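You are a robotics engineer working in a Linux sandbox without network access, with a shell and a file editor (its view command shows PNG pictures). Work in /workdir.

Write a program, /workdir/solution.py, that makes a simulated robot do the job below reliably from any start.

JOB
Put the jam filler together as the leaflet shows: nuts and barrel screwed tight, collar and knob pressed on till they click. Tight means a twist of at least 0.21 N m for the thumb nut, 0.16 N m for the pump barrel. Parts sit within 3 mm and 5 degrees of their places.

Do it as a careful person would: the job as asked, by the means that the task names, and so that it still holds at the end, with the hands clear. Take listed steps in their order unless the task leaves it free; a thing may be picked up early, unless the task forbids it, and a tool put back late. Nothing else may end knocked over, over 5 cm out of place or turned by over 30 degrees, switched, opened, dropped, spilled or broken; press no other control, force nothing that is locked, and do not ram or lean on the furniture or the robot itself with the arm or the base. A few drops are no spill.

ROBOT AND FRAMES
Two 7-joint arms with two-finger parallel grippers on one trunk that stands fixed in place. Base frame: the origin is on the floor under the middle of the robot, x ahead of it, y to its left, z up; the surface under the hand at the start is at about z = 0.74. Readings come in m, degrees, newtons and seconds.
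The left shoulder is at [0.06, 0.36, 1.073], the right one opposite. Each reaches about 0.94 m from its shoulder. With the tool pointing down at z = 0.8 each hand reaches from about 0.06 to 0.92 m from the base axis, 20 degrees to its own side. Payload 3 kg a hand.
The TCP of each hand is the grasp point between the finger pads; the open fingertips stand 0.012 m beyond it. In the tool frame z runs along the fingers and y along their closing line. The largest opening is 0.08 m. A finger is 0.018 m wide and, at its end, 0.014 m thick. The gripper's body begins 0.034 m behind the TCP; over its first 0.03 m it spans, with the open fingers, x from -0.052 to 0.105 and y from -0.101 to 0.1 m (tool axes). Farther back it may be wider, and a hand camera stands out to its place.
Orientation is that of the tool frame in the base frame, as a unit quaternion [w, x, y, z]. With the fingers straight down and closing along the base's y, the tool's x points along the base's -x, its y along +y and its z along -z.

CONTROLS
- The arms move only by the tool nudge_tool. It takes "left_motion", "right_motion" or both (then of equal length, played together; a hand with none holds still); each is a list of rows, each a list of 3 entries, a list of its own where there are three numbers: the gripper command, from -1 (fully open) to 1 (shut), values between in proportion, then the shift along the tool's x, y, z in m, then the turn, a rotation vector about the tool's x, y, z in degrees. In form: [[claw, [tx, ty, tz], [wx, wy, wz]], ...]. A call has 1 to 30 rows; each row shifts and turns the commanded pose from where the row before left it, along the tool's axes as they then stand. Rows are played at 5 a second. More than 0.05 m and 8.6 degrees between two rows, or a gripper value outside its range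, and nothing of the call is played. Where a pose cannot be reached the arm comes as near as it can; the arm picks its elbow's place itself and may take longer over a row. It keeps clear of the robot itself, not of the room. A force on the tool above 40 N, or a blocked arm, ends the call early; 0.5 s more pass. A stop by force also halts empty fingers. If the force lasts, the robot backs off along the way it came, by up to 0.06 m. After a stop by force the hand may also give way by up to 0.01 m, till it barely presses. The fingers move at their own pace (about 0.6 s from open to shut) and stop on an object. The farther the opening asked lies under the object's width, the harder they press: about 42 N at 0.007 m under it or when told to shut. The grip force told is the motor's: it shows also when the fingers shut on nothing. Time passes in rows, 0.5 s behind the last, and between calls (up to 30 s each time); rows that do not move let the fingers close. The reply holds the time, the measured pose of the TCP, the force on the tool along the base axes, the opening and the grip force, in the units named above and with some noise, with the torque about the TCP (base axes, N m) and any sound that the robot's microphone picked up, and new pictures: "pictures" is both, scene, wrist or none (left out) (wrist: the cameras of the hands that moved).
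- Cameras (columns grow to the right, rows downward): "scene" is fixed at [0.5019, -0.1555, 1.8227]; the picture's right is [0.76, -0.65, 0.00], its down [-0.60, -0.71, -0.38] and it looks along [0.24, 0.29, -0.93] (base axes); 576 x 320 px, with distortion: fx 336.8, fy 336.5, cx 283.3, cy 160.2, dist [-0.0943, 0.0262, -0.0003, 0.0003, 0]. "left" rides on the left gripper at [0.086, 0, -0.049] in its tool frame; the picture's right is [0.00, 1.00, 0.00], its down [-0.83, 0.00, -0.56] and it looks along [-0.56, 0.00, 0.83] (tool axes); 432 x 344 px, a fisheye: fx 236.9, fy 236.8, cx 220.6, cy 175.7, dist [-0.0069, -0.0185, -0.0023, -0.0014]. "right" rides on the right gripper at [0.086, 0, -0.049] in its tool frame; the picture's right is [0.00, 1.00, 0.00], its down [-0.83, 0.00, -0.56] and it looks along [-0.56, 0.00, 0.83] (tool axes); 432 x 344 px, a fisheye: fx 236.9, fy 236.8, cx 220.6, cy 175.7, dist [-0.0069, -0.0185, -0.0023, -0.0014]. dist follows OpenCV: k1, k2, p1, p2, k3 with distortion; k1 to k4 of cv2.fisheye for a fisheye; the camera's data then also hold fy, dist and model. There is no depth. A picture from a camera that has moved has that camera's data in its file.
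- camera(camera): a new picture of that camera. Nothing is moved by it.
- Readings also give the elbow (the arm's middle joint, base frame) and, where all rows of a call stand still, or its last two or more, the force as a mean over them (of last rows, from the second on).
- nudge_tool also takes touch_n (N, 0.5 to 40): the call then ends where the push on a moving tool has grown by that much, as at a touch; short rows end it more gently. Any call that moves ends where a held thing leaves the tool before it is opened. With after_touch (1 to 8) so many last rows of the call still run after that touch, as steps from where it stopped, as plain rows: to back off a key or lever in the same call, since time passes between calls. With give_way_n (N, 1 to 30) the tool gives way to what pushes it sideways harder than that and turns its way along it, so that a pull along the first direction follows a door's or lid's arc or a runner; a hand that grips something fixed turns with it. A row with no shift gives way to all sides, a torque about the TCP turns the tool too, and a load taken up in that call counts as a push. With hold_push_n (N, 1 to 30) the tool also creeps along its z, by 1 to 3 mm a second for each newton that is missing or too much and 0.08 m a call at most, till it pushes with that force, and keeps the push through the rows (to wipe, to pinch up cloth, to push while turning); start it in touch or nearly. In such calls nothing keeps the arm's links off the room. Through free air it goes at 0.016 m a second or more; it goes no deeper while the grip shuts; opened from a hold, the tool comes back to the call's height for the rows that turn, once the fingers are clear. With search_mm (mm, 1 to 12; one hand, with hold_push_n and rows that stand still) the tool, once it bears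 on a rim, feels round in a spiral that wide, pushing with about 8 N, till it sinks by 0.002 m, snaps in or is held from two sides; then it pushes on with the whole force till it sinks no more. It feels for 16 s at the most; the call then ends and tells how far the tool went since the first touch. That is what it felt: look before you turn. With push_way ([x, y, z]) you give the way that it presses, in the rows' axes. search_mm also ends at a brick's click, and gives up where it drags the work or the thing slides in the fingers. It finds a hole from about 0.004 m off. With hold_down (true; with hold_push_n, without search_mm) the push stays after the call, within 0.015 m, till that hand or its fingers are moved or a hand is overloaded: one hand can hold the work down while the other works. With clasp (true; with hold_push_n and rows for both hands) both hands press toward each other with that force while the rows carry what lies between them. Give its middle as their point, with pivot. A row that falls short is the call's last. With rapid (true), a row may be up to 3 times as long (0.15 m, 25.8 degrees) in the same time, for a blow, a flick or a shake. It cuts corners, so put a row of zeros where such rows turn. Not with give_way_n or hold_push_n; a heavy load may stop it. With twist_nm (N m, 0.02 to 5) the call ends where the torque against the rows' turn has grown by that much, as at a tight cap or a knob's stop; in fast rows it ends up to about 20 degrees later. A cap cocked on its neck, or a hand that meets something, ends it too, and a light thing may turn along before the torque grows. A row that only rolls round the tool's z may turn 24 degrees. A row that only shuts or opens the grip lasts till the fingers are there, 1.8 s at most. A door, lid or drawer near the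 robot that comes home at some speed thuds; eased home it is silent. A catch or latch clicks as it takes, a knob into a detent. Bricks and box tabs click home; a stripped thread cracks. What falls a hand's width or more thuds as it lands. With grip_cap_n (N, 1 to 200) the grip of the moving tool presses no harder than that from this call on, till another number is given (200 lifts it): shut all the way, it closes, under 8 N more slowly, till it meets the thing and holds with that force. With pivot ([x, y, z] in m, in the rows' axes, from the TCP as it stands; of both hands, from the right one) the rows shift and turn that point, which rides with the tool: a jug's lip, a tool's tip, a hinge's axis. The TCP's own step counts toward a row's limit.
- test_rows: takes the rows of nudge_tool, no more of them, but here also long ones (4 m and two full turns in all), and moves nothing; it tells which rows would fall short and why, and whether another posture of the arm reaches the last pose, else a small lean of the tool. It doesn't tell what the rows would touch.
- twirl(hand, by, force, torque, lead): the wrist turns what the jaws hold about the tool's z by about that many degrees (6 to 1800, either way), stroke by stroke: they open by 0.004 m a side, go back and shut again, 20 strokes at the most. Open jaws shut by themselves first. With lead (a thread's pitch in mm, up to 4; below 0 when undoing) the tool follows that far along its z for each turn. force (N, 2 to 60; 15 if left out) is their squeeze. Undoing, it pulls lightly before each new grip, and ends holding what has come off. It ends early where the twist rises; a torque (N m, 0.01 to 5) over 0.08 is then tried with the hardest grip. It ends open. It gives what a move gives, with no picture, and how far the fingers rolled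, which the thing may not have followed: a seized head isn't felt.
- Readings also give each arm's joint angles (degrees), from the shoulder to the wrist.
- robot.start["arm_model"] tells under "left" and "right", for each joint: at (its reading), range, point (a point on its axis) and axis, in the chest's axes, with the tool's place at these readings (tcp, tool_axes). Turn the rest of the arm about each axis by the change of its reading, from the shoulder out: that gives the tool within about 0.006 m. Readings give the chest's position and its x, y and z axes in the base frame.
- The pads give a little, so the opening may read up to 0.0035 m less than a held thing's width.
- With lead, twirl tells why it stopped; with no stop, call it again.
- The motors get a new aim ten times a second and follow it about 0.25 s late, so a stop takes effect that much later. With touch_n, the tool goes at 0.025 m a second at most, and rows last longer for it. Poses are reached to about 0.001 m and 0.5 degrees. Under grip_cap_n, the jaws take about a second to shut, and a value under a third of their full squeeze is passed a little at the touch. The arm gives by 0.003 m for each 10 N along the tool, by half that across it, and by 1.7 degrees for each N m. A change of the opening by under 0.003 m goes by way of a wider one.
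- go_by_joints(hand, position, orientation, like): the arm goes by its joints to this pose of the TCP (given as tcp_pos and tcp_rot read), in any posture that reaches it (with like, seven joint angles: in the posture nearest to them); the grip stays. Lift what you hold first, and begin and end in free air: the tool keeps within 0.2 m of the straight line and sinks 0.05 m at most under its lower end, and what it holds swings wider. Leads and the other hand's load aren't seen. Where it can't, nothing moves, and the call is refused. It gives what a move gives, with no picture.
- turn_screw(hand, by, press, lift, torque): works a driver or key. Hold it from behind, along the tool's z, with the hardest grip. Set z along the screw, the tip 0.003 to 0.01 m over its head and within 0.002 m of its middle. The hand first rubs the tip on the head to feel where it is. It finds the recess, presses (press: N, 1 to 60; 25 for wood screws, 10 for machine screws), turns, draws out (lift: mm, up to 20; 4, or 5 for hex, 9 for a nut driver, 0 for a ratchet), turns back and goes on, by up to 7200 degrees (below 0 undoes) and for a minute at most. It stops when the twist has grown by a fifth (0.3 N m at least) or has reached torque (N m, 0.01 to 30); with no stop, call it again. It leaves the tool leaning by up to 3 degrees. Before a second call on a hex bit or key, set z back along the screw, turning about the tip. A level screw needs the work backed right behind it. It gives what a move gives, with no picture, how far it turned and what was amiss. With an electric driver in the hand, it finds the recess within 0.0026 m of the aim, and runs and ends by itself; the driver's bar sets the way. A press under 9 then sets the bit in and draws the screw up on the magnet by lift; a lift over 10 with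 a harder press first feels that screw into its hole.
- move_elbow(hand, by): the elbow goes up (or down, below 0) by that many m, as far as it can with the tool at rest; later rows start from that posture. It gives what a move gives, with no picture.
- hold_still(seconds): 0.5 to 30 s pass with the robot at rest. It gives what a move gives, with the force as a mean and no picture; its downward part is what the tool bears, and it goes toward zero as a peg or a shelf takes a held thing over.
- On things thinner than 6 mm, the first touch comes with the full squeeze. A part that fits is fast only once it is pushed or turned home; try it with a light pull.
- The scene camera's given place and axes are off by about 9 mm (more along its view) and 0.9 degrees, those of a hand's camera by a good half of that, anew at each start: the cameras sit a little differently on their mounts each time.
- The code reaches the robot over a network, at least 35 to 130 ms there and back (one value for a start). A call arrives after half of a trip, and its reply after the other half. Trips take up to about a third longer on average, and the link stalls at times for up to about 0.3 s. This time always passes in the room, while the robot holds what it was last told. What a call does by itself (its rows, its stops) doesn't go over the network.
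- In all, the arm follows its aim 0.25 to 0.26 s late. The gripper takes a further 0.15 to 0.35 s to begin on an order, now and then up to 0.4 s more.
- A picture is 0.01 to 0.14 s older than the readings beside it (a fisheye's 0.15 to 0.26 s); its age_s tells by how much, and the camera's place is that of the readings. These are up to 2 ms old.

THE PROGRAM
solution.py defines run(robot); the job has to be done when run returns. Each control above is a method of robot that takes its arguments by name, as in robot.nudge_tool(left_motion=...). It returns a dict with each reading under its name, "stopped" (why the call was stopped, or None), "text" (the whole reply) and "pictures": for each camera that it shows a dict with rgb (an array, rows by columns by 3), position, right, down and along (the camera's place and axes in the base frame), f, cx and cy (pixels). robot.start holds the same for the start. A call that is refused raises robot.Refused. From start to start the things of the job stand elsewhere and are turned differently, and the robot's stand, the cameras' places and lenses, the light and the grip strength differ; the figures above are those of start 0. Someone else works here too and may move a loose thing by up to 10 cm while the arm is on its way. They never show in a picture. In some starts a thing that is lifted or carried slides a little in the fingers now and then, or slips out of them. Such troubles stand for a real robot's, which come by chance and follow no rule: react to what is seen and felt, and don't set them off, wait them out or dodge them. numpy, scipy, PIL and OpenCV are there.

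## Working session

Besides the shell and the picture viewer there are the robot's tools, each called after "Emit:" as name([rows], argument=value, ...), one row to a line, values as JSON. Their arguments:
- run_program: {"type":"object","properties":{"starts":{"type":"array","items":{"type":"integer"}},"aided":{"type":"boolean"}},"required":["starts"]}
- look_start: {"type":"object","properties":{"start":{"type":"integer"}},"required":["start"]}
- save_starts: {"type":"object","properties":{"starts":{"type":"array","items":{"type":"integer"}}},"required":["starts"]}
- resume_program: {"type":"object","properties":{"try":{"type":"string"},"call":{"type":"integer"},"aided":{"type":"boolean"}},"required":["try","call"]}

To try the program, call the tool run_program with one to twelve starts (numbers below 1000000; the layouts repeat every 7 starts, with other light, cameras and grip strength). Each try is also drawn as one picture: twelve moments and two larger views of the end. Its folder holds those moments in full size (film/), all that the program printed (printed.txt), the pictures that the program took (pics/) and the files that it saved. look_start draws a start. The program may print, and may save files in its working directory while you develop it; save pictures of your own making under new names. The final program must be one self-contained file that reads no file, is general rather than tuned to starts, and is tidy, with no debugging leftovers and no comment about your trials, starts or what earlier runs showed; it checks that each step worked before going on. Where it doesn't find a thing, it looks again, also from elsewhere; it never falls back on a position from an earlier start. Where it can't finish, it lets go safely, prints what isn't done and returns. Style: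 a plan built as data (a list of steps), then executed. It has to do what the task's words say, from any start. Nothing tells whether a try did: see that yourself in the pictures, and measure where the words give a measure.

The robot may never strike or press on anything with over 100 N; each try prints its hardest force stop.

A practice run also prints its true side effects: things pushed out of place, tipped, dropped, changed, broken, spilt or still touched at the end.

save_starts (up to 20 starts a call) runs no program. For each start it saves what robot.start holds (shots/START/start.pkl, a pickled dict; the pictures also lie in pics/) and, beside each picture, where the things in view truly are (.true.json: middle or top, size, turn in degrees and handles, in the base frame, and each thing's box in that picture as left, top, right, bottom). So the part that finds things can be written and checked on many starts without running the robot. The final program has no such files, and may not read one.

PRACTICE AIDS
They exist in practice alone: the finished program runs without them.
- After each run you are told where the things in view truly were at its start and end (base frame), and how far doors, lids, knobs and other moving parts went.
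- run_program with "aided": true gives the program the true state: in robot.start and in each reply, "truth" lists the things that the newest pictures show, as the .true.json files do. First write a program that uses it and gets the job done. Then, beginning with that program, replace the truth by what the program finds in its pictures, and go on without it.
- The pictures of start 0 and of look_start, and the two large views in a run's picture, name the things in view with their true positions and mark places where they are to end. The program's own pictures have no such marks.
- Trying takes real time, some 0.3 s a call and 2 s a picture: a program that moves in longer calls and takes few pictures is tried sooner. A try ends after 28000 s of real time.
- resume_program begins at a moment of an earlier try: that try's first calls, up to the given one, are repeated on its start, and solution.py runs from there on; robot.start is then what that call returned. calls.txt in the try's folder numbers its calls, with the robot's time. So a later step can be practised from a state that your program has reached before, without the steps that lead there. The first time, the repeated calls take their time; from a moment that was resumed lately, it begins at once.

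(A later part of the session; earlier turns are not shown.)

```bash
cd /workdir && cat src/f_job.py
```

```text
# ---------------------------------------------------------------- getting ready

STUDS = [(82 * side, 25, 66) for side in SIDES]
SOCKET_GRIPS = [Grip((45 * side, -39, 16), 19.6, 8, (90,), tuple(range(0, 181, 10))) for side in SIDES]
CRADLE_GRIPS = [Grip((u, -67, 20), 21, 9, (90, 270), (-20, -10, 0, 10, 20)) for u in (-85, -15)]
FOOTPRINT = Shape(box(None, (-120, 120), (-65, 65), (0, 60)), box(None, (-55, 55), (-95, 0), (0, 60)))
CALIBRATION_VIEWS = ((0.23, 0, 0), (0.2, 75, 10), (0.16, -40, 15), (0.2, -95, 10), (0.2, -170, 25))


def calibrate_on_base(worker, arm):
    """Learns how a hand's camera sits from views of the base; returns the pictures."""
    scene, base = worker.scene, worker.scene["base"]
    pictures = [worker.view(arm, base.middle, *view) for view in CALIBRATION_VIEWS]
    before = arm.mount
    quality = calibrate(arm, base, pictures, scene.screens(base))
    trace("calibrated", arm.side, quality, arm.mount[:3, 3] / MM, turn_of(arm.mount))  #DEV
    if quality < 0.75:
        arm.mount = before
        raise Setback("the views of the base do not agree")
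    return pictures


def survey(worker):
    """Finds the base, calibrates the left camera on it and finds everything else."""
    scene, arm = worker.scene, worker.left
    ahead = [np.array([arm.shoulder[0] + 0.74, y, TABLE]) for y in (0.45, -0.1, 0.17)]
    for viewpoint in VIEWPOINTS:
        pictures = [worker.view(arm, target, 0.36, *viewpoint) for target in ahead]
        if any(scene.find(scene["base"], [picture]) for picture in pictures[::-1]):
            break
    else:
        raise Setback("the base is not to be seen")
    pictures += calibrate_on_base(worker, arm)
    scene.find_front(pictures)
    trace("front", scene.front)  #DEV
    for name in LOOSE[1:]:
        if not scene.find(scene[name], pictures):
            scene[name].last_pose = scene["base"].pose
            worker.locate(scene[name])
        if name == "board":
            scene.stock_board(pictures[1:3])


def calibrate_right(worker):
    worker.check(worker.scene["base"], worker.view(worker.left, worker.scene["base"].middle, 0.24))
    calibrate_on_base(worker, worker.right)


def work_place(scene):
    """Where the base is to stand: near the front, between both arms' reach and clear of the board."""
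    board = apply(scene["board"].pose, scene["board"].shape.skin)
    pose = frame((scene.front + 0.13, 0.17, TABLE), turn(-70 * UP))
    while clearance(scene["base"].shape, pose, board, 0.04) < 0.03:
        pose = shifted(pose, (0, 0.005, 0))
    return pose


def reserve(worker, pose, *clouds):
    """Keeps things from being put down round a base at this pose, or in these clouds."""
    worker.reserved = np.vstack([sweep(FOOTPRINT, [pose, pose @ frame((0, -0.03, 0))]), *clouds])


def towed(pose, stud, by):
    """The poses that the base passes through when a stud is drawn along and its other end trails."""
    stud = np.array([*stud[:2], 0]) * MM
    tail = -stud * 1.3
    poses = [pose]
    for _ in range(12):
        front, rear = apply(poses[-1], [stud, tail])
        poses.append(spun(shifted(poses[-1], by / 12), wrap(bearing(front + by / 12 - rear) - bearing(front - rear)),
                          front + by / 12))
    return poses


def draw_base_in(worker):
    """Draws the base, by one stud and then the other, to where a hand can stand upright over it."""
    scene, base = worker.scene, worker.scene["base"]
    goal = work_place(scene)
    studs = np.array(STUDS) * MM
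    heavy = np.vstack([apply(scene[name].pose, scene[name].shape.skin) for name in ("board", "block")])

    reserve(worker, goal, sweep(base.shape, [base.pose]), sweep(scene["block"].shape, block_way(worker)))
    worker.clear_away(sweep(FOOTPRINT, [goal]), margin=0.022)

    def off(pose):
        return np.linalg.norm(apply(pose, studs) - apply(goal, studs), axis=1)

    def cost(path):
        cramped = 0.012 - min(clearance(base.shape, pose, heavy) for pose in path[1:])
        in_way = [thing for thing in scene.small()
                  if clearance(thing.shape, thing.pose, sweep(base.shape, path[::3])) < 0.012]
        return off(path[-1]).sum() + 20 * max(0.0, cramped) + 0.05 * len(in_way)

    for _ in range(7):
        if off(base.pose).max() < 0.015:
            return
        pulls = [(stud, share * (apply(goal, at) - apply(base.pose, at)) + (0, aside, 0))
                 for stud, at in zip(STUDS, studs) for share in (1, 0.5) for aside in (0, 0.015, 0.03)]
        stud, by = min(pulls, key=lambda pull: cost(towed(base.pose, *pull)))
        path = towed(base.pose, stud, by)
        trace("tow", stud, by, path[-1][:2, 3], bearing(path[-1][:3, 0]))  #DEV
        worker.clear_away(sweep(base.shape, path))
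        across = bearing(by) - bearing(base.pose[:3, 0]) + 90
        grips = [Grip(stud, 8, 12, tuple(across + end + side * askew for end in (0, 180) for side in SIDES),
                      (-30, -20, -10, 0, 10, 20, 30)) for askew in (0, 20, 40, 60)]
        worker.drag(base, grips, slid(base.pose, by), path[-1])
    raise Setback("the base does not come to its place")


def draw_board_in(worker):
    """Draws the board a little nearer, by an empty cradle, if the piston on it is out of reach."""
    scene, arm = worker.scene, worker.right
    board, piston, before = scene["board"], scene["piston"], scene["board"].pose
    if not scene.racked(piston, piston.pose, before):
        return
    if worker.ways(piston, piston.pose, GRIPS["piston"], scene.small()):
        return
    path = slid(before, -0.032 * heading(arm.facing(piston.place)))
    worker.clear_away(sweep(board.shape, path[-1:]), scene["hopper"], 5 * MM)
    worker.drag(board, CRADLE_GRIPS, path, path[-1])
    board.pose = max((board.pose, spun(board.pose, 180)), key=lambda pose: pose[:3, 0] @ before[:3, 0])
    for thing in scene.known():
        if scene.racked(thing, thing.pose, before):
            thing.pose = board.pose @ RACK[thing.name]


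def block_way(worker):
    """The poses that the block passes on its way to where the left hand can lift it upright."""
    block, arm = worker.scene["block"], worker.left
    middle = apply(block.pose, (0, 0, 0.016))
    short = 0.012 - arm.slack(frame(middle + 4 * MM * UP, FINGERS_DOWN))
    return slid(block.pose, -heading(arm.facing(middle)) * (short + 5 * MM if short > 4 * MM else 0))


def draw_block_in(worker, path):
    """Draws the block within reach by one of its sockets."""
    block, shoulder = worker.scene["block"], worker.left.shoulder
    grips = sorted(SOCKET_GRIPS, key=lambda grip: length(apply(block.pose, np.multiply(grip.point, MM)) - shoulder))
    if not worker.holds(block, block.pose, path[-1], grips, worker.scene.small()):
        return worker.shove(block)
    clear_for_block(worker, path)
    worker.drag(block, grips, path, path[-1])


def clear_for_block(worker, path):
    swept = sweep(worker.scene["block"].shape, path[::3] + path[-1:])
    reserve(worker, worker.scene["base"].pose, swept)
    worker.clear_away(swept, margin=0.008)


def rolled(shape, pose):
    """The poses of a thing that is tipped about a lower edge, along its x, until it is nearly on its next side."""
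    corners, axis = apply(pose, shape.corners), unit(pose[:3, 0] * (1, 1, 0))
    lower = corners[corners[:, 2] < corners[:, 2].min() + 3 * MM]
    edge = lower[(lower @ cross(axis, UP)).argmax()]
    return [spun(pose, angle, edge, axis) for angle in range(0, 81, 4)]


def block_roll(pose):
    """How far the block is rolled: 0 on its foot, 180 on its top, 270 on its back."""
    return 0 if tilt_of(pose) < 45 else 180 if tilt_of(pose) > 135 else 270


def block_path(scene, pose):
    """The room that the block needs on the counter: where it lies, and for a roll unless it is upright."""
    return rolled(scene["block"].shape, pose) if block_roll(pose) else [pose]


def block_ease(worker, pose):
    """How well the block can go on from a pose: to its seat if it is upright, else by a roll."""
    scene, block = worker.scene, worker.scene["block"]
    grips, goal = GRIPS["block"], BLOCK.pose(scene)
    if block_roll(pose):
        path = block_path(scene, pose)
        grips, goal = SOCKET_GRIPS, path[-1]
        if lowest(block.shape, pose) > TABLE + 3 * MM or not block_fits(worker, path[::5], 4 * MM):
            return NEVER
    return max([ease for ease, _ in worker.holds(block, pose, goal, grips, scene.small()).values()], default=NEVER)


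def block_fits(worker, poses, margin):
    scene, block = worker.scene, worker.scene["block"]
    fixed = scene.cloud(block, *scene.small())
    return all(worker.on_counter(block.shape, pose) and clearance(block.shape, pose, fixed) > margin for pose in poses)


def after_roll(block, pose):
    middle = apply(rolled(block.shape, pose)[-1], block.shape.middle)
    return rested(block.shape, ground(middle), bearing(pose[:3, 0]), (block_roll(pose) + 90) % 360)


def relay_block(worker):
    """Lays the block, the same way up, beside the base where it can go on and little has to be cleared."""
    scene, block = worker.scene, worker.scene["block"]
    roll, options = block_roll(block.pose), []
    for x, y, yaw in product(range(-20, 160, 40), range(160, 480, 45), range(0, 360, 30)):
        pose = rested(block.shape, scene["base"].place + (x * MM, y * MM, 0), yaw, roll)
        path = block_path(scene, pose)[::10]
        if block_fits(worker, path, 0.015):
            swept = sweep(block.shape, path)
            in_way = [thing for thing in scene.small() if clearance(thing.shape, thing.pose, swept) < 0.015]
            trouble = sum(worker.tried[thing] * 10 + 300 * thing.shape.radius for thing in in_way)
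            options.append((block_ease(worker, pose) - trouble, pose, in_way))
    options = [(merit - 8 * (roll and block_ease(worker, after_roll(block, pose)) == NEVER), pose, in_way)
               for merit, pose, in_way in sorted(options, key=first, reverse=True)[:40] if merit > NEVER]
    for _, pose, in_way in sorted(options, key=first, reverse=True):
        if worker.holds(block, block.pose, pose, GRIPS["block"], scene.small()):
            trace("relay", _, show(pose))  #DEV
            worker.tried.update(in_way)
            clear_for_block(worker, block_path(scene, pose))
            return worker.put_down(block, pose)
    worker.shove(block)


def ready_block(worker):
    """Gets the block within reach and upright; if it has tumbled it is rolled by a socket, a side at a time."""
    scene, block = worker.scene, worker.scene["block"]
    for _ in range(10):
        way_in = block_way(worker)
        if apart(way_in[0], way_in[-1]) > MM:
            draw_block_in(worker, way_in)
        elif block_ease(worker, block.pose) == NEVER:
            relay_block(worker)
        elif block_roll(block.pose):
            path = block_path(scene, block.pose)
            trace("roll", show(block.pose))  #DEV
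            clear_for_block(worker, path)
            worker.drag(block, SOCKET_GRIPS, path, after_roll(block, block.pose))
        else:
            return reserve(worker, scene["base"].pose)
    raise Setback("the block cannot be got ready for lifting")


# ---------------------------------------------------------------- the leaflet's steps

@dataclass(frozen=True)
class Seat:
    """Where a part belongs on another and how it gets there, in millimetres along its own axis.

    It meets the other part when it is travel short of its place, and is let go rest short of it.
    """
    part: str
    on: str
    place: tuple
    travel: float
    rest: float = 0
    lying: bool = False
    snaps: bool = False
    sunk: bool = False

    def pose(self, scene, short=0.0):
        axes = FORWARDS if self.lying else np.eye(3)
        return scene[self.on].pose @ frame(np.array(self.place) * MM, axes) @ frame(short * MM * UP)

    def settled(self, scene):
        """The part's pose once it is let go: one that lies in its socket sags a little."""
        return spun(self.pose(scene), 2.5 * self.lying, axis=scene[self.on].pose[:3, 0])

    def short(self, scene):
        """How far the part is believed to be from its place."""
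        return apply(inverse(self.pose(scene)), scene[self.part].place)[2] / MM

    def fill(self, scene, short):
        """Notes that the part is in this seat."""
        part = scene[self.part]
        part.carrier, part.fitted = scene[self.on], True
        part.pose = self.pose(scene, short)


PRESSES = (5, 7, 9)
UNDER_KNOB = Grip((0, 0, 8), 36.8, 7, ALL_ROUND, (-66, 66))


def pressed_on(scene):
    """The parts in their seats that should have clicked."""
    return [scene[seat.part] for seat in SEATS.values() if seat.snaps and scene[seat.part].fitted]


def press_again(arm, force):
    """Eases a part up with a light pull, for a snap that has popped takes only after that, and presses it down."""
    arm.feel(shifted(arm.pose, 5 * MM * UP), 2.5, 0.5 * MM)
    arm.feel(shifted(arm.pose, -12 * MM * UP), force, 0.5 * MM)


class Fitting:
    """A part in a hand on its way into its seat."""

    def __init__(self, worker, seat):
        self.worker, self.scene, self.seat = worker, worker.scene, seat
        self.part = self.scene[seat.part]
        self.arm, tool = worker.fetch(self.part, seat.pose(self.scene, seat.rest), 0 if self.part.fitted else 3)
        self.spin = inverse(seat.pose(self.scene, seat.rest)) @ tool @ self.part.offset

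    def tool(self, short):
        """The tool pose that has the part so many millimetres short of its place."""
        return self.seat.pose(self.scene, short) @ self.spin @ inverse(self.part.offset)

    @property
    def done(self):
        if self.seat.snaps:
            return self.worker.clicks > len(pressed_on(self.scene))
        return self.seat.short(self.scene) < self.seat.rest + 1.8

    @property
    def at_catch(self):
        """Whether the part is so far on that it may have snapped, and must not be pulled away."""
        return self.seat.snaps and -2.5 < self.seat.short(self.scene) < 3.5

    def present(self):
        """Holds the part before its seat, with a fresh look at both."""
        early, late = self.worker.deliver(self.arm, self.tool(self.seat.travel + 20))
        if self.seat is not BLOCK:
            self.worker.check(self.scene["base"], early, late)
        self.arm.move(self.arm.within_reach(self.tool(self.seat.travel + 12), MM), 0.01)
        self.arm.settle(self.tool(self.seat.travel + 3), 0.8 * MM, 3)

    def insert(self):
        """Feels the part in, searching round where it catches; draws it back if it will not go."""
        arm, seat = self.arm, self.seat
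        way = -seat.pose(self.scene)[:3, 2]
        touched = arm.feel(self.tool(seat.rest - 5), 4)
        trace("felt", touched, apply(inverse(seat.pose(self.scene)), self.part.place) / MM)  #DEV
        for force in PRESSES:
            self.worker.keep_hold(arm)
            if self.done or not touched:
                break
            if self.at_catch:
                press_again(arm, force)
            else:
                arm.push(way, 8, search_mm=3)
            trace("searched", apply(inverse(seat.pose(self.scene)), self.part.place) / MM)  #DEV
        self.worker.keep_hold(arm)
        if not (self.done or self.at_catch) or not touched:
            arm.move(shifted(arm.pose, way * MM * (seat.short(self.scene) - seat.travel - 12)), 4 * MM)
            raise Setback(f"the {self.part.name} does not go in")

    def finish(self):
        self.worker.let_go(self.arm)
        self.seat.fill(self.scene, self.seat.rest)
        self.scene.touched()


def measure(worker, seat, expected, picture):
    """How far a picture shows a part to be short of its place; None if it is not in its seat."""
    scene = worker.scene
    if not scene.confirm(scene["base"], picture):
        return None
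    if seat.sunk:
        mouth = apply(seat.pose(scene), rings([(2, 16), (4, 16)]) * MM)
        trace("mouth", np.median(picture.colours(picture.project(mouth)[None])[..., 0]))  #DEV
        return 0.0 if np.median(picture.colours(picture.project(mouth)[None])[..., 0]) > 0.17 else None
    pose, quality = scene.sound(scene[seat.part], seat.settled(scene), expected, seat.travel, picture)
    tell(picture.arm, scene[seat.part].kind)  #DEV
    return apply(inverse(seat.settled(scene)), pose[:3, 3])[2] / MM if quality >= SEEN else None


def seat_views(worker, seat):
    """Pictures of a seat from one side after another."""
    target = apply(seat.pose(worker.scene), worker.scene[seat.part].shape.middle)
    return (worker.view(worker.left, target, 0.2, *viewpoint) for viewpoint in VIEWPOINTS)


def inspect(worker, seat, short, pictures):
    """Checks that a part is in its seat and no more than so far short; in doubt it looks from other sides."""
    part, measured = worker.scene[seat.part], []
    for picture in chain(pictures, seat_views(worker, seat)):
        measured += [found for found in [measure(worker, seat, short, picture)] if found is not None]
        trace("short", measured)  #DEV
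        if measured and np.median(measured) < short + 2.5:
            return seat.fill(worker.scene, short)
    if len(measured) < 2:
        part.lose()
        raise Setback(f"the {part.name} is not in its seat")
    seat.fill(worker.scene, np.median(measured))
    part.finished = False
    raise Setback(f"the {part.name} is {np.median(measured):.0f} mm short of its place")


def put_in(worker, seat):
    """Puts a part in its seat, or pushes it on if it is part of the way in."""
    scene = worker.scene
    begun = scene[seat.part].fitted
    if begun and (worker.clicks >= len(pressed_on(scene)) if seat.snaps else seat.short(scene) < seat.rest + 2.5):
        return
    fitting = Fitting(worker, seat)
    if not begun:
        fitting.present()
    fitting.insert()
    fitting.finish()
    inspect(worker, seat, seat.rest, [fitting.arm.look()])


def count_clicks(worker, doubtful):
    """Checks that a click stands for each part that was pressed on; if not, the doubtful part is due again."""
    if worker.clicks < len(pressed_on(worker.scene)):
        doubtful.finished = False
        raise Setback(f"a click is missing, so the {doubtful.name} may be loose")


def press_under_knob(worker):
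    """Reaches in under the knob to press on a collar that may have popped off."""
    scene, collar, grip = worker.scene, worker.scene["collar"], UNDER_KNOB
    clouds, widths = (scene.cloud(collar),), (grip.width, grip.opening)
    ease, arm, tool = max(((worker.ease(arm, tool, widths, clouds, 4 * MM, -tool[:3, 2]), arm, tool)
                           for arm, tool in product(worker.arms, collar.pose @ grip.holds)), key=first)
    if ease == NEVER:
        raise Setback("no hand gets at the collar")
    trace("under", arm.side, ease, arm.winding(tool), tool[:3, 2])  #DEV
    try:
        worker.seize(arm, collar, grip, inverse(collar.pose) @ tool, -tool[:3, 2])
        for force in PRESSES:
            if worker.clicks < len(pressed_on(scene)):
                press_again(arm, force)
    finally:
        worker.let_go(arm, way=-0.05 * arm.pose[:3, 2])
        scene.touched()


def press_on(worker, seat):
    """Presses a part on. If a click is missing after that, it is likelier that the other part has popped off."""
    part = worker.scene[seat.part]
    if seat is COLLAR and worker.scene["knob"].fitted:
        press_under_knob(worker)
    else:
        put_in(worker, seat)
    part.finished = True
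    count_clicks(worker, next((other for other in pressed_on(worker.scene) if other is not part), part))


def mount_block(worker, seat):
    """Looks at the base first, for the block will hide it, and lifts the block over it only from close by."""
    block, base = worker.scene["block"], worker.scene["base"]
    if block.carrier is None:
        ready_block(worker)
        worker.check(base, worker.view(worker.left, base.middle, 0.2))
        arm, tool = worker.fetch(block, seat.pose(worker.scene))
        beside = shifted(tool, base.pose[:3, :3] @ (0, 0.1, -0.018))
        worker.travel(arm, worker.with_room(arm, arm.within_reach(beside, 8 * MM)))
    put_in(worker, seat)


def drop_in(worker, seat):
    """Lets a part go just over the mouth of its seat, and looks whether it shows in there."""
    if not worker.scene[seat.part].fitted:
        fitting = Fitting(worker, seat)
        fitting.present()
        fitting.arm.feel(fitting.tool(seat.rest), 2)
        trace("felt", apply(inverse(seat.pose(worker.scene)), fitting.part.place) / MM)  #DEV
        worker.keep_hold(fitting.arm)
        fitting.finish()
    inspect(worker, seat, 0, [])


def screw_in(worker, seat, twist, pitch):
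    """Starts a part on its thread and turns it until it takes well over the twist that counts as tight."""
    put_in(worker, seat)
    scene, part = worker.scene, worker.scene[seat.part]
    for margin in (1.33, 1.25, 1.15, 1.15):
        choice = worker.make_way(part, part.pose, [replace(GRIPS[part.kind][0], pitches=(0,))])
        if choice is None:
            raise Setback(f"no hand can stand over the {part.name}")
        arm, grip, hold = choice
        worker.seize(arm, part, grip, hold)
        if seat.short(scene) > seat.rest - 2:
            arm.roll(90, 8, hold_push_n=4)
        for _ in range(3):
            arm.call("twirl", hand=arm.side, by=1440, force=15, torque=margin * twist, lead=pitch)
            if arm.stopped or arm.pose[2, 3] < (seat.pose(scene, -2) @ hold)[2, 3]:
                break
        tight = "torque asked" in (arm.stopped or "")
        worker.let_go(arm)
        seat.fill(scene, 0)
        scene.touched()
        inspect(worker, seat, 0, [arm.look()])
        if tight:
            return
    raise Setback(f"the {part.name} does not get tight")


def review(worker):
    """Looks the finished filler over; a part that has come out of place has its step done again."""
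    count_clicks(worker, worker.scene["knob"])
    picture = worker.view(worker.left, worker.scene["block"].middle + 0.03 * UP, 0.3, 0, 25)
    for seat in (LEFT_NOZZLE, RIGHT_NOZZLE, KNOB, HOPPER, LID):
        inspect(worker, seat, 0, [picture])


# ---------------------------------------------------------------- the plan

@dataclass(frozen=True)
class Step:
    title: str
    action: object
    seat: Seat = None
    details: tuple = ()

    def carry_out(self, worker):
        if self.seat is None:
            return self.action(worker)
        self.action(worker, self.seat, *self.details)
        worker.scene[self.seat.part].finished = True


BLOCK = Seat("block", "base", (0, 25, 39.5), 50)
LEFT_NUT = Seat("left nut", "block", (-82, 0, 31.8), 18, rest=8.5)
RIGHT_NUT = Seat("right nut", "block", (82, 0, 31.8), 18, rest=8.5)
LEFT_NOZZLE = Seat("left nozzle", "block", (-45, -24.5, 15.8), 18, lying=True)
RIGHT_NOZZLE = Seat("right nozzle", "block", (45, -24.5, 15.8), 18, lying=True)
BARREL = Seat("barrel", "block", (36, 0, 14.2), 18, rest=5)
PISTON = Seat("piston", "barrel", (0, 0, 0), 75)
COLLAR = Seat("collar", "barrel", (0, 0, 67), 45, snaps=True)
KNOB = Seat("knob", "piston", (0, 0, 100.3), 12, snaps=True)
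CAGE = Seat("cage", "block", (-36, 0, 14.2), 18)
BALL = Seat("ball", "cage", (0, 0, 20.3), 20, rest=20, sunk=True)
HOPPER = Seat("hopper", "block", (-36, 0, 31.8), 19)
LID = Seat("lid", "hopper", (0, 0, 92.2), 8)
NUT_THREAD, BARREL_THREAD = (0.21, 1.25), (0.16, 1.5)

PLAN = [
    Step("find the parts", survey),
    Step("calibrate the right camera", calibrate_right),
    Step("draw the base within reach", draw_base_in),
    Step("block onto the studs", mount_block, BLOCK),
    Step("left thumb nut screwed tight", screw_in, LEFT_NUT, NUT_THREAD),
    Step("right thumb nut screwed tight", screw_in, RIGHT_NUT, NUT_THREAD),
    Step("left nozzle into its socket", put_in, LEFT_NOZZLE),
    Step("right nozzle into its socket", put_in, RIGHT_NOZZLE),
    Step("pump barrel screwed tight", screw_in, BARREL, BARREL_THREAD),
    Step("draw the piston within reach", draw_board_in),
    Step("piston into the barrel", put_in, PISTON),
    Step("collar pressed onto the barrel", press_on, COLLAR),
    Step("knob pressed onto the rod", press_on, KNOB),
    Step("valve cage into the blue ring", put_in, CAGE),
    Step("valve ball into the cage", drop_in, BALL),
    Step("hopper over the cage", put_in, HOPPER),
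    Step("lid onto the hopper", put_in, LID),
    Step("look the filler over", review),
]
SEATS = {step.seat.part: step.seat for step in PLAN if step.seat}
ATTEMPTS = 8


def free_hands(worker):
    """Notes what has slipped out of the fingers, and takes empty hands off whatever they are at."""
    for arm in worker.arms:
        arm.pause()
        if arm.load and not arm.holding:
            trace("DROPPED", arm.load.name, arm.load.middle)  #DEV
            arm.load.lose()
            arm.load = None
        if arm.load is None and apart(arm.pose, arm.rest) > 0.03:
            worker.let_go(arm)


def fell_in(worker, thing):
    """Whether a thing that was lost at its seat has landed in it."""
    scene, seat = worker.scene, SEATS.get(thing.name)
    if seat is None or not scene[seat.on].known or length((thing.last_pose - seat.pose(scene))[:2, 3]) > 0.03:
        return False
    found = [measure(worker, seat, seat.rest, picture) for picture in seat_views(worker, seat)]
    found = [short for short in found if short is not None]
    if len(found) > 1:
        seat.fill(scene, np.median(found))
    return thing.known


def recover(worker, failures):
    """Gets ready for another try: finds what is lost, and after repeated failures gives up the hold."""
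    free_hands(worker)
    things = worker.scene.things.values()
    for _ in things:
        lost = next((thing for thing in things if thing.lost), None)
        if lost and not fell_in(worker, lost):
            worker.locate(lost)
    for arm in worker.arms:
        if arm.load and failures % 2 == 0 and arm.load is not worker.scene["ball"]:
            worker.set_aside(arm)


def leave(worker, troubles):
    """Puts down what a hand still holds, and takes both hands clear of the counter."""
    for arm, action in product(worker.arms, (worker.set_aside, worker.withdraw)):
        try:
            free_hands(worker)
            if action == worker.withdraw or arm.load:
                action(arm)
        except troubles as trouble:
            print(f"leaving: {trouble}")


def run(robot):
    robot = Logged(robot)  #DEV
    worker, troubles = Worker(robot), (Setback, robot.Refused, ValueError)
    done, failures, shaken = set(), Counter(), False
    prepare(worker, done)  #DEV

    def due():
        return [step for step in PLAN if not (worker.scene[step.seat.part].finished if step.seat else step in done)]

    while due() and failures[due()[0]] < ATTEMPTS:
        step = due()[0]
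        begin(worker, PLAN.index(step), step.title)  #DEV
        try:
            if shaken:
                recover(worker, failures[step])
            shaken = False
            step.carry_out(worker)
            done.add(step)
        except troubles as trouble:
            trace("SETBACK", trouble)  #DEV
            print(f"{step.title}: {trouble}")
            failures[step] += 1
            shaken = True
    leave(worker, troubles)
    print("not done: " + "; ".join(step.title for step in due()) if due() else "the jam filler is put together")
```

```bash
cd /workdir && V=1 W=190 ./lg 36 105 | awk '$1>285 && $1<420' | head -90; ls runs/036_start105 runs/036_start105/film
```

```text
 286.3 #184 l 4 [704.6 181.4 841.7] y-66.7 t0.3 F -0.4 0.2 0.1 M 0.02 0.01 -0.05 w 59.6 0.0 J 3 38 13 99 -12 43 -44
 287.4 confirm base q 0.75 pic 43 [681.8 170.9 740. ] yaw -66.9 d [0.5 0.9 0. ] err [0.8 0.9 1.8] tyaw -66.0 ttilt 0
 287.4 sound block q 0.95 pic 43 [704.8 180.9 780.4] yaw -66.9 lean [-0.3 0. ] d [0. 0.2 0.9] err [0.6 0.5 0.3] tyaw -66.0 ttilt 0
 287.4 TRUE pump block [0.696, 0.177, 0.796] -66.0 0 [0.78, 0.812] 
 287.4 short [np.float64(0.89)]
 287.4 ===== 8 pump barrel screwed tight
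 287.4 MARK 8 call 186
 287.4 choose barrel right 0 45.768 -15 20
 287.4 aside hopper [ 0.8479 -0.2298 0.746 ] [ 0.621 -0.322 0.74 ]
 287.4 choose hopper right 0 49.906 5 0
 292.5 #187 l 14 [ 388. 457. 1044.8] y0.3 t0.1 F -0.3 -0.5 -0.2 M 0.02 0.02 0.02 w 59.6 0.0 J -16 -36 0 156 0 59 -16
 296.7 #188 r 16 [ 844.3 -277.4 878.5] y0.5 t0.2 F -0.3 0.0 -0.8 M 0.02 -0.03 0.03 w 19.0 0.2 J 9 60 -6 53 5 67 4
 297.7 #189 r 2 [ 850.5 -275.3 882.9] y0.9 t0.2 F 0.1 0.1 0.0 M -0.02 0.01 0.01 w 19.0 0.1 J 9 63 -5 48 5 70 4
 298.8 confirm hopper q 0.97 pic 44 [ 848.8 -230.1 746. ] yaw -87.9 d [ 1. -0.2 0. ] err [-0.2 -0.1 0.1] tyaw -89.0 ttilt 0
 299.6 #192 r 1 [ 850.7 -277.4 883.4] y1.9 t0.5 F -0.8 -0.6 -0.6 M 0.02 -0.06 0.0 w 19.0 0.1 J 8 62 -5 49 5 69 2
 302.6 #193 r 12 {touch_n: 4} [ 852.1 -276.4 837. ] y1.9 t0.2 F 0.2 0.1 0.5 M 0.01 0.0 0.0 w 19.0 0.1 J 8 67 -5 46 5 67 3
 303.7 confirm hopper q 0.96 pic 45 [ 848.4 -230.1 746. ] yaw -88.2 d [-0.5 -0. 0. ] err [-0.6 -0.1 0.1] tyaw -89.0 ttilt 0
 304.6 #196 r 1 [ 849.9 -276.5 836.6] y1.9 t0.2 F 1.0 -0.7 -0.5 M 0.02 0.02 0.02 w 19.0 0.1 J 8 66 -5 48 5 66 2
 305.8 #197 r 1 [ 850. -276.7 836.7] y1.9 t0.4 F 0.1 -1.0 -0.4 M -0.05 0.01 -0.02 w 4.1 24.7 J 8 66 -5 48 5 66 2
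 308.4 #198 r 17 [ 742.8 -318.9 874.5] y1.4 t0.5 F -0.4 0.3 -0.6 M 0.01 0.0 0.02 w 0.0 19.3 J 8 37 -6 95 5 48 -1 stopped in row 10 (right hand): the held thing left the tool
 308.4 SETBACK the right hand did not arrive (stopped in row 10 (right hand): the held thing left the tool
 308.4 ===== 8 pump barrel screwed tight
 308.4 MARK 8 call 198
 310.5 DROPPED hopper [ 0.7419 -0.2719 0.8337]
 311.7 #201 r 1 [ 742.8 -318.6 873.9] y1.4 t0.5 F -1.3 -1.2 0.3 M -0.01 0.03 -0.05 w 12.0 0.1 J 8 37 -6 95 5 48 -1
 313.1 #202 r 4 [ 743.3 -319.5 912.8] y1.4 t0.5 F 0.1 0.7 0.1 M -0.01 0.02 0.03 w 12.0 0.0 J 8 34 -6 95 5 52 -1
 314.7 #203 r 5 [ 677. -278.9 914.1] y7.3 t0.3 F -0.2 0.1 0.2 M 0.0 0.01 -0.01 w 12.0 0.0 J 12 24 -4 111 2 46 -1
 319.2 #206 r 14 [ 694.2 -340.9 908.4] y87.5 t15.2 F 1.1 -0.3 0.2 M 0.04 -0.01 -0.02 w 12.0 0.1 J -8 22 10 120 -4 23 -83
 325.0 #209 r 20 [ 658.2 -226.2 900. ] y-52.8 t14.8 F -0.2 0.2 0.3 M -0.01 -0.03 0.0 w 12.0 0.1 J 32 21 -18 124 12 21 57
 326.1 LOST hopper 46 [ 0.7419 -0.2719 0.74 ] [([0.799, -0.265, 0.782], -109.0, 57)]
 326.1 confirm board q 0.81 pic 46 [ 808.3 -161.2 740. ] yaw -89.8 d [ 1.2 -0.9 0. ] err [ 1.3 -0.2 -0.5] tyaw -89.0 ttilt 0
 326.1 confirm board q 0.71 pic 48 [ 807.2 -161.7 740. ] yaw -89.1 d [-1.1 -0.5 0. ] err [ 0.2 -0.7 -0.5] tyaw -89.0 ttilt 0
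 326.1 confirm left nozzle q 0.96 pic 48 [803.7 -76.1 762. ] yaw -44.4 lean [ 0.9 -90. ] d [ 1.7 -0.8 0. ] err [-0.3 0.4 0. ] tyaw -89.0 ttilt 90
 326.1 confirm right nozzle q 0.88 pic 46 [ 804.9 -145.9 762. ] yaw -44.8 lean [ 0.4 -90. ] d [ 2. -0.5 0. ] err [-0.1 0.9 0. ] tyaw -89.0 ttilt 90
 326.1 confirm right nozzle q 0.95 pic 48 [ 805. -146. 762.] yaw -44.5 lean [ 0.8 -90. ] d [ 0.1 -0.1 0. ] err [-0. 0.6 0. ] tyaw -89.0 ttilt 90
 326.1 confirm barrel q 0.89 pic 48 [ 861.7 -134.3 746. ] yaw -89.6 d [-0. 0.3 0. ] err [-0.3 0.7 0.5] tyaw -89.0 ttilt 0
 326.1 confirm ball q 0.79 pic 46 [ 756.1 -228.6 750. ] yaw -89.5 d [5.1 7.4 0. ] err [ 480.1 -301.6 750. ] tyaw -89.0 ttilt 9
 326.1 confirm ball q 0.85 pic 47 [ 751.2 -234.2 750. ] yaw -89.4 d [0.3 1.8 0. ] err [ 475.2 -307.2 750. ] tyaw -89.0 ttilt 9
 326.1 confirm ball q 0.80 pic 48 [ 758.2 -222. 750. ] yaw -89.4 d [ 7. 12.2 0. ] err [ 482.2 -295. 750. ] tyaw -89.0 ttilt 9
 337.4 #212 r 12 [ 761.7 -270.2 915.5] y7.5 t0.1 F -0.8 -0.4 0.5 M 0.01 -0.01 -0.05 w 12.0 0.0 J 14 38 -8 88 6 55 -3
 342.0 #215 r 14 [ 764.4 -307.1 908.2] y87.5 t15.0 F 0.1 -0.5 0.1 M -0.01 -0.02 0.01 w 12.0 0.0 J -3 32 8 103 -6 30 -80
 347.8 #218 r 20 [ 745.1 -239.5 906.4] y-53.0 t15.3 F -0.2 0.2 0.3 M 0.04 0.02 0.01 w 12.0 0.0 J 30 33 -21 105 20 30 51
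 348.8 CLOSE hopper 49 [ 0.7991 -0.2645 0.7822] 0.881
 348.8 LOCATED hopper q 0.88 pic 46 [ 805.8 -306.3 754.9] yaw -170.9 lean [-56.6 -9. ] d err [ 0.2 0.4 -0.1] tyaw -109.0 ttilt 57
 348.8 choose barrel right 0 41.798 -15 10
 356.1 #221 r 14 [ 861.9 -132.4 854.1] y30.4 t9.8 F -0.2 -0.3 -0.4 M 0.03 0.0 0.02 w 46.4 0.0 J 16 70 -1 42 4 59 -16
 357.2 confirm barrel q 0.81 pic 52 [ 861.7 -135. 746. ] yaw -89.1 d [-0. -0.7 0. ] err [-0.3 0. 0.5] tyaw -89.0 ttilt 0
 360.5 #224 r 12 {touch_n: 4} [ 859.4 -135.3 809. ] y30.2 t10.1 F -1.2 0.2 -0.6 M -0.04 0.0 0.03 w 46.4 0.1 J 16 73 -1 42 4 55 -17
 361.6 confirm barrel q 0.89 pic 53 [ 861.9 -134.8 746. ] yaw -90.7 d [0.1 0.1 0. ] err [-0.1 0.2 0.5] tyaw -89.0 ttilt 0
 362.5 #227 r 1 [ 861.1 -134.7 809.4] y28.0 t9.9 F -0.1 -0.5 -0.7 M 0.0 0.02 0.01 w 46.4 0.0 J 16 74 -2 40 4 56 -14
 364.2 #228 r 1 [ 862.1 -135.5 809.8] y27.9 t10.1 F 0.1 0.6 0.7 M 0.01 -0.04 0.01 w 27.7 24.6 J 16 74 -1 40 4 56 -14
 370.1 #229 r 26 [717.9 147.9 924.3] y38.1 t10.1 F 0.1 -0.3 -1.2 M -0.04 -0.04 0.03 w 27.7 25.0 J 37 62 1 46 -1 63 0
 372.5 #232 r 3 [718.8 148.1 895. ] y38.1 t10.1 F -0.5 -0.5 -0.7 M 0.01 0.0 -0.01 w 27.7 25.0 J 37 64 1 46 -1 60 0
 373.6 held barrel q 0.84 pic 55 [719. 148.7 831. ] yaw -81.9 lean [ 0.4 -0.3] d [0.2 0.4 0.1] err [ 0.8 0.4 -0.5] tyaw -79.0 ttilt 0
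 373.6 confirm base q 0.93 pic 54 [681.7 170.5 740. ] yaw -66.1 d [-0.1 -0.4 0. ] err [0.7 0.5 1.8] tyaw -66.0 ttilt 0
 373.6 confirm base q 0.87 pic 55 [681.5 170.5 740. ] yaw -66.1 d [-0.3 -0.2 0. ] err [0.5 0.5 1.8] tyaw -66.0 ttilt 0
 374.9 #235 r 1 [719.1 146.3 887.6] y39.1 t9.5 F 0.0 0.1 -0.1 M 0.02 -0.03 -0.02 w 27.7 25.3 J 37 65 1 45 -1 60 -1
 375.7 #236 r 1 [718.9 146.5 878.8] y39.1 t9.5 F 0.9 -0.3 -1.5 M 0.0 -0.02 -0.01 w 27.7 25.0 J 37 66 1 45 -1 60 -1
 376.4 #237 r 1 [719.1 147.6 878.1] y39.1 t9.5 F 0.3 -0.6 -1.0 M 0.01 0.01 0.0 w 27.7 25.1 J 37 66 1 44 -1 60 -1
 379.3 #238 r 14 {touch_n: 4} [719.4 148.2 862.5] y39.1 t9.6 F -0.1 -1.4 -0.4 M -0.05 0.02 -0.02 w 27.7 24.9 J 37 68 2 44 -1 59 -1 TOUCH11
 379.3 felt True [-0.7301 0.2676 5.0556]
 380.5 #239 r 1 [719.2 149.2 862.2] y39.1 t9.6 F 0.9 -0.2 0.2 M 0.01 0.02 -0.02 w 39.8 0.1 J 37 68 2 43 -1 59 -1
 381.9 #240 r 4 [718.7 149.5 904. ] y39.1 t9.6 F 0.1 0.6 -0.8 M -0.01 -0.01 0.04 w 39.8 0.0 J 37 64 2 44 -1 62 -1
 382.9 confirm base q 0.88 pic 56 [681.3 170.7 740. ] yaw -66.2 d [-0.3 0.2 0. ] err [0.3 0.7 1.8] tyaw -66.0 ttilt 0
 382.9 sound barrel q 0.82 pic 56 [718.7 147.9 798.2] yaw -66.2 lean [-0.3 0. ] d [-0. 0. -0.5] err [-0.3 0.1 -0.3] tyaw -78.0 ttilt 0
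 382.9 TRUE pump barrel [0.719, 0.148, 0.836] -78.0 0 [0.799, 0.874] [35.8 0.2 56. ]
 382.9 short [np.float64(4.54)]
 382.9 choose barrel left 0 49.9 -3 0
 388.2 #243 r 22 [ 386.8 -459.5 1044.8] y0.2 t0.1 F 1.1 -0.6 -0.2 M -0.01 0.02 -0.01 w 39.8 0.1 J 2 -38 -18 156 -13 60 -6
 392.4 #244 l 15 [719.9 147.7 908.6] y-21.2 t0.0 F 0.4 0.2 0.2 M -0.02 0.03 0.02 w 46.0 0.1 J 6 36 14 92 -10 53 3
 393.4 confirm base q 0.90 pic 57 [681.7 171.2 740. ] yaw -67.0 d [0.3 0.5 0. ] err [0.7 1.2 1.8] tyaw -66.0 ttilt 0
 396.6 #247 l 12 {touch_n: 4} [719.6 148.7 862. ] y-21.7 t0.0 F -0.3 0.5 0.8 M -0.01 0.03 0.02 w 46.0 0.0 J 6 40 14 92 -12 49 3
 397.7 confirm base q 0.82 pic 58 [681.6 171.2 740. ] yaw -67.2 d [0.1 0.2 0. ] err [0.6 1.2 1.8] tyaw -66.0 ttilt 0
 398.8 #250 l 1 [717.7 147.3 861. ] y-21.7 t0.0 F -0.2 0.3 0.1 M -0.03 -0.01 -0.02 w 46.0 0.1 J 6 40 14 93 -12 48 3
 399.6 #251 l 1 [718.5 148.5 861.3] y-22.1 t0.0 F 0.2 -0.5 -0.2 M 0.01 -0.02 -0.01 w 46.0 0.0 J 6 40 14 93 -12 48 2
 400.4 #252 l 1 [718.7 147.3 862. ] y-22.1 t0.0 F -0.6 0.1 -0.5 M 0.04 0.02 -0.01 w 46.0 0.1 J 6 40 14 93 -12 48 2
 402.1 #253 l 1 [718.7 147.4 862. ] y-22.1 t0.1 F 0.6 1.0 0.4 M -0.04 0.02 -0.02 w 27.6 24.4 J 6 40 14 93 -12 48 2
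 404.3 #254 l 8 {hp: 4} [718.5 147.2 861.6] y-112.2 t0.1 F -1.5 1.1 3.7 M -0.02 0.0 -0.01 w 27.6 25.0 J -6 44 29 92 -26 51 -80
runs/036_start105:
calls.txt
film
film.png
log.txt
p0.pkl
p1.pkl
p10.pkl
p11.pkl
p12.pkl
p13.pkl
p14.pkl
p15.pkl
p16.pkl
p17.pkl
p18.pkl
p19.pkl
p2.pkl
p20.pkl
p21.pkl
p22.pkl
p23.pkl
p24.pkl
p25.pkl
p26.pkl
p27.pkl
p28.pkl
p29.pkl
p3.pkl
p30.pkl
p31.pkl
p32.pkl
p33.pkl
p34.pkl
p35.pkl
p36.pkl
p37.pkl
p38.pkl
p39.pkl
p4.pkl
p40.pkl
p41.pkl
p42.pkl
p43.pkl
p44.pkl
p45.pkl
p46.pkl
p47.pkl
p48.pkl
p49.pkl
p5.pkl
p50.pkl
p51.pkl
p52.pkl
p53.pkl
p54.pkl
p55.pkl
p56.pkl
p57.pkl
p58.pkl
p59.pkl
p6.pkl
p60.pkl
p61.pkl
p62.pkl
p63.pkl
p64.pkl
p65.pkl
p66.pkl
p67.pkl
p68.pkl
p69.pkl
p7.pkl
p70.pkl
p71.pkl
p72.pkl
p73.pkl
p74.pkl
p75.pkl
p76.pkl
p77.pkl
p78.pkl
p79.pkl
p8.pkl
p80.pkl
p81.pkl
p9.pkl
pics
printed.txt
solution.py
state_0.txt
state_1.txt
state_10.txt
state_11.txt
state_12.txt
state_15.txt
state_2.txt
state_3.txt
state_8.txt
state_9.txt

runs/036_start105/film:
00_0s.png
01_22s.png
02_63s.png
03_90s.png
04_115s.png
05_146s.png
06_204s.png
07_254s.png
08_315s.png
09_397s.png
10_623s.png
11_716s.png
```

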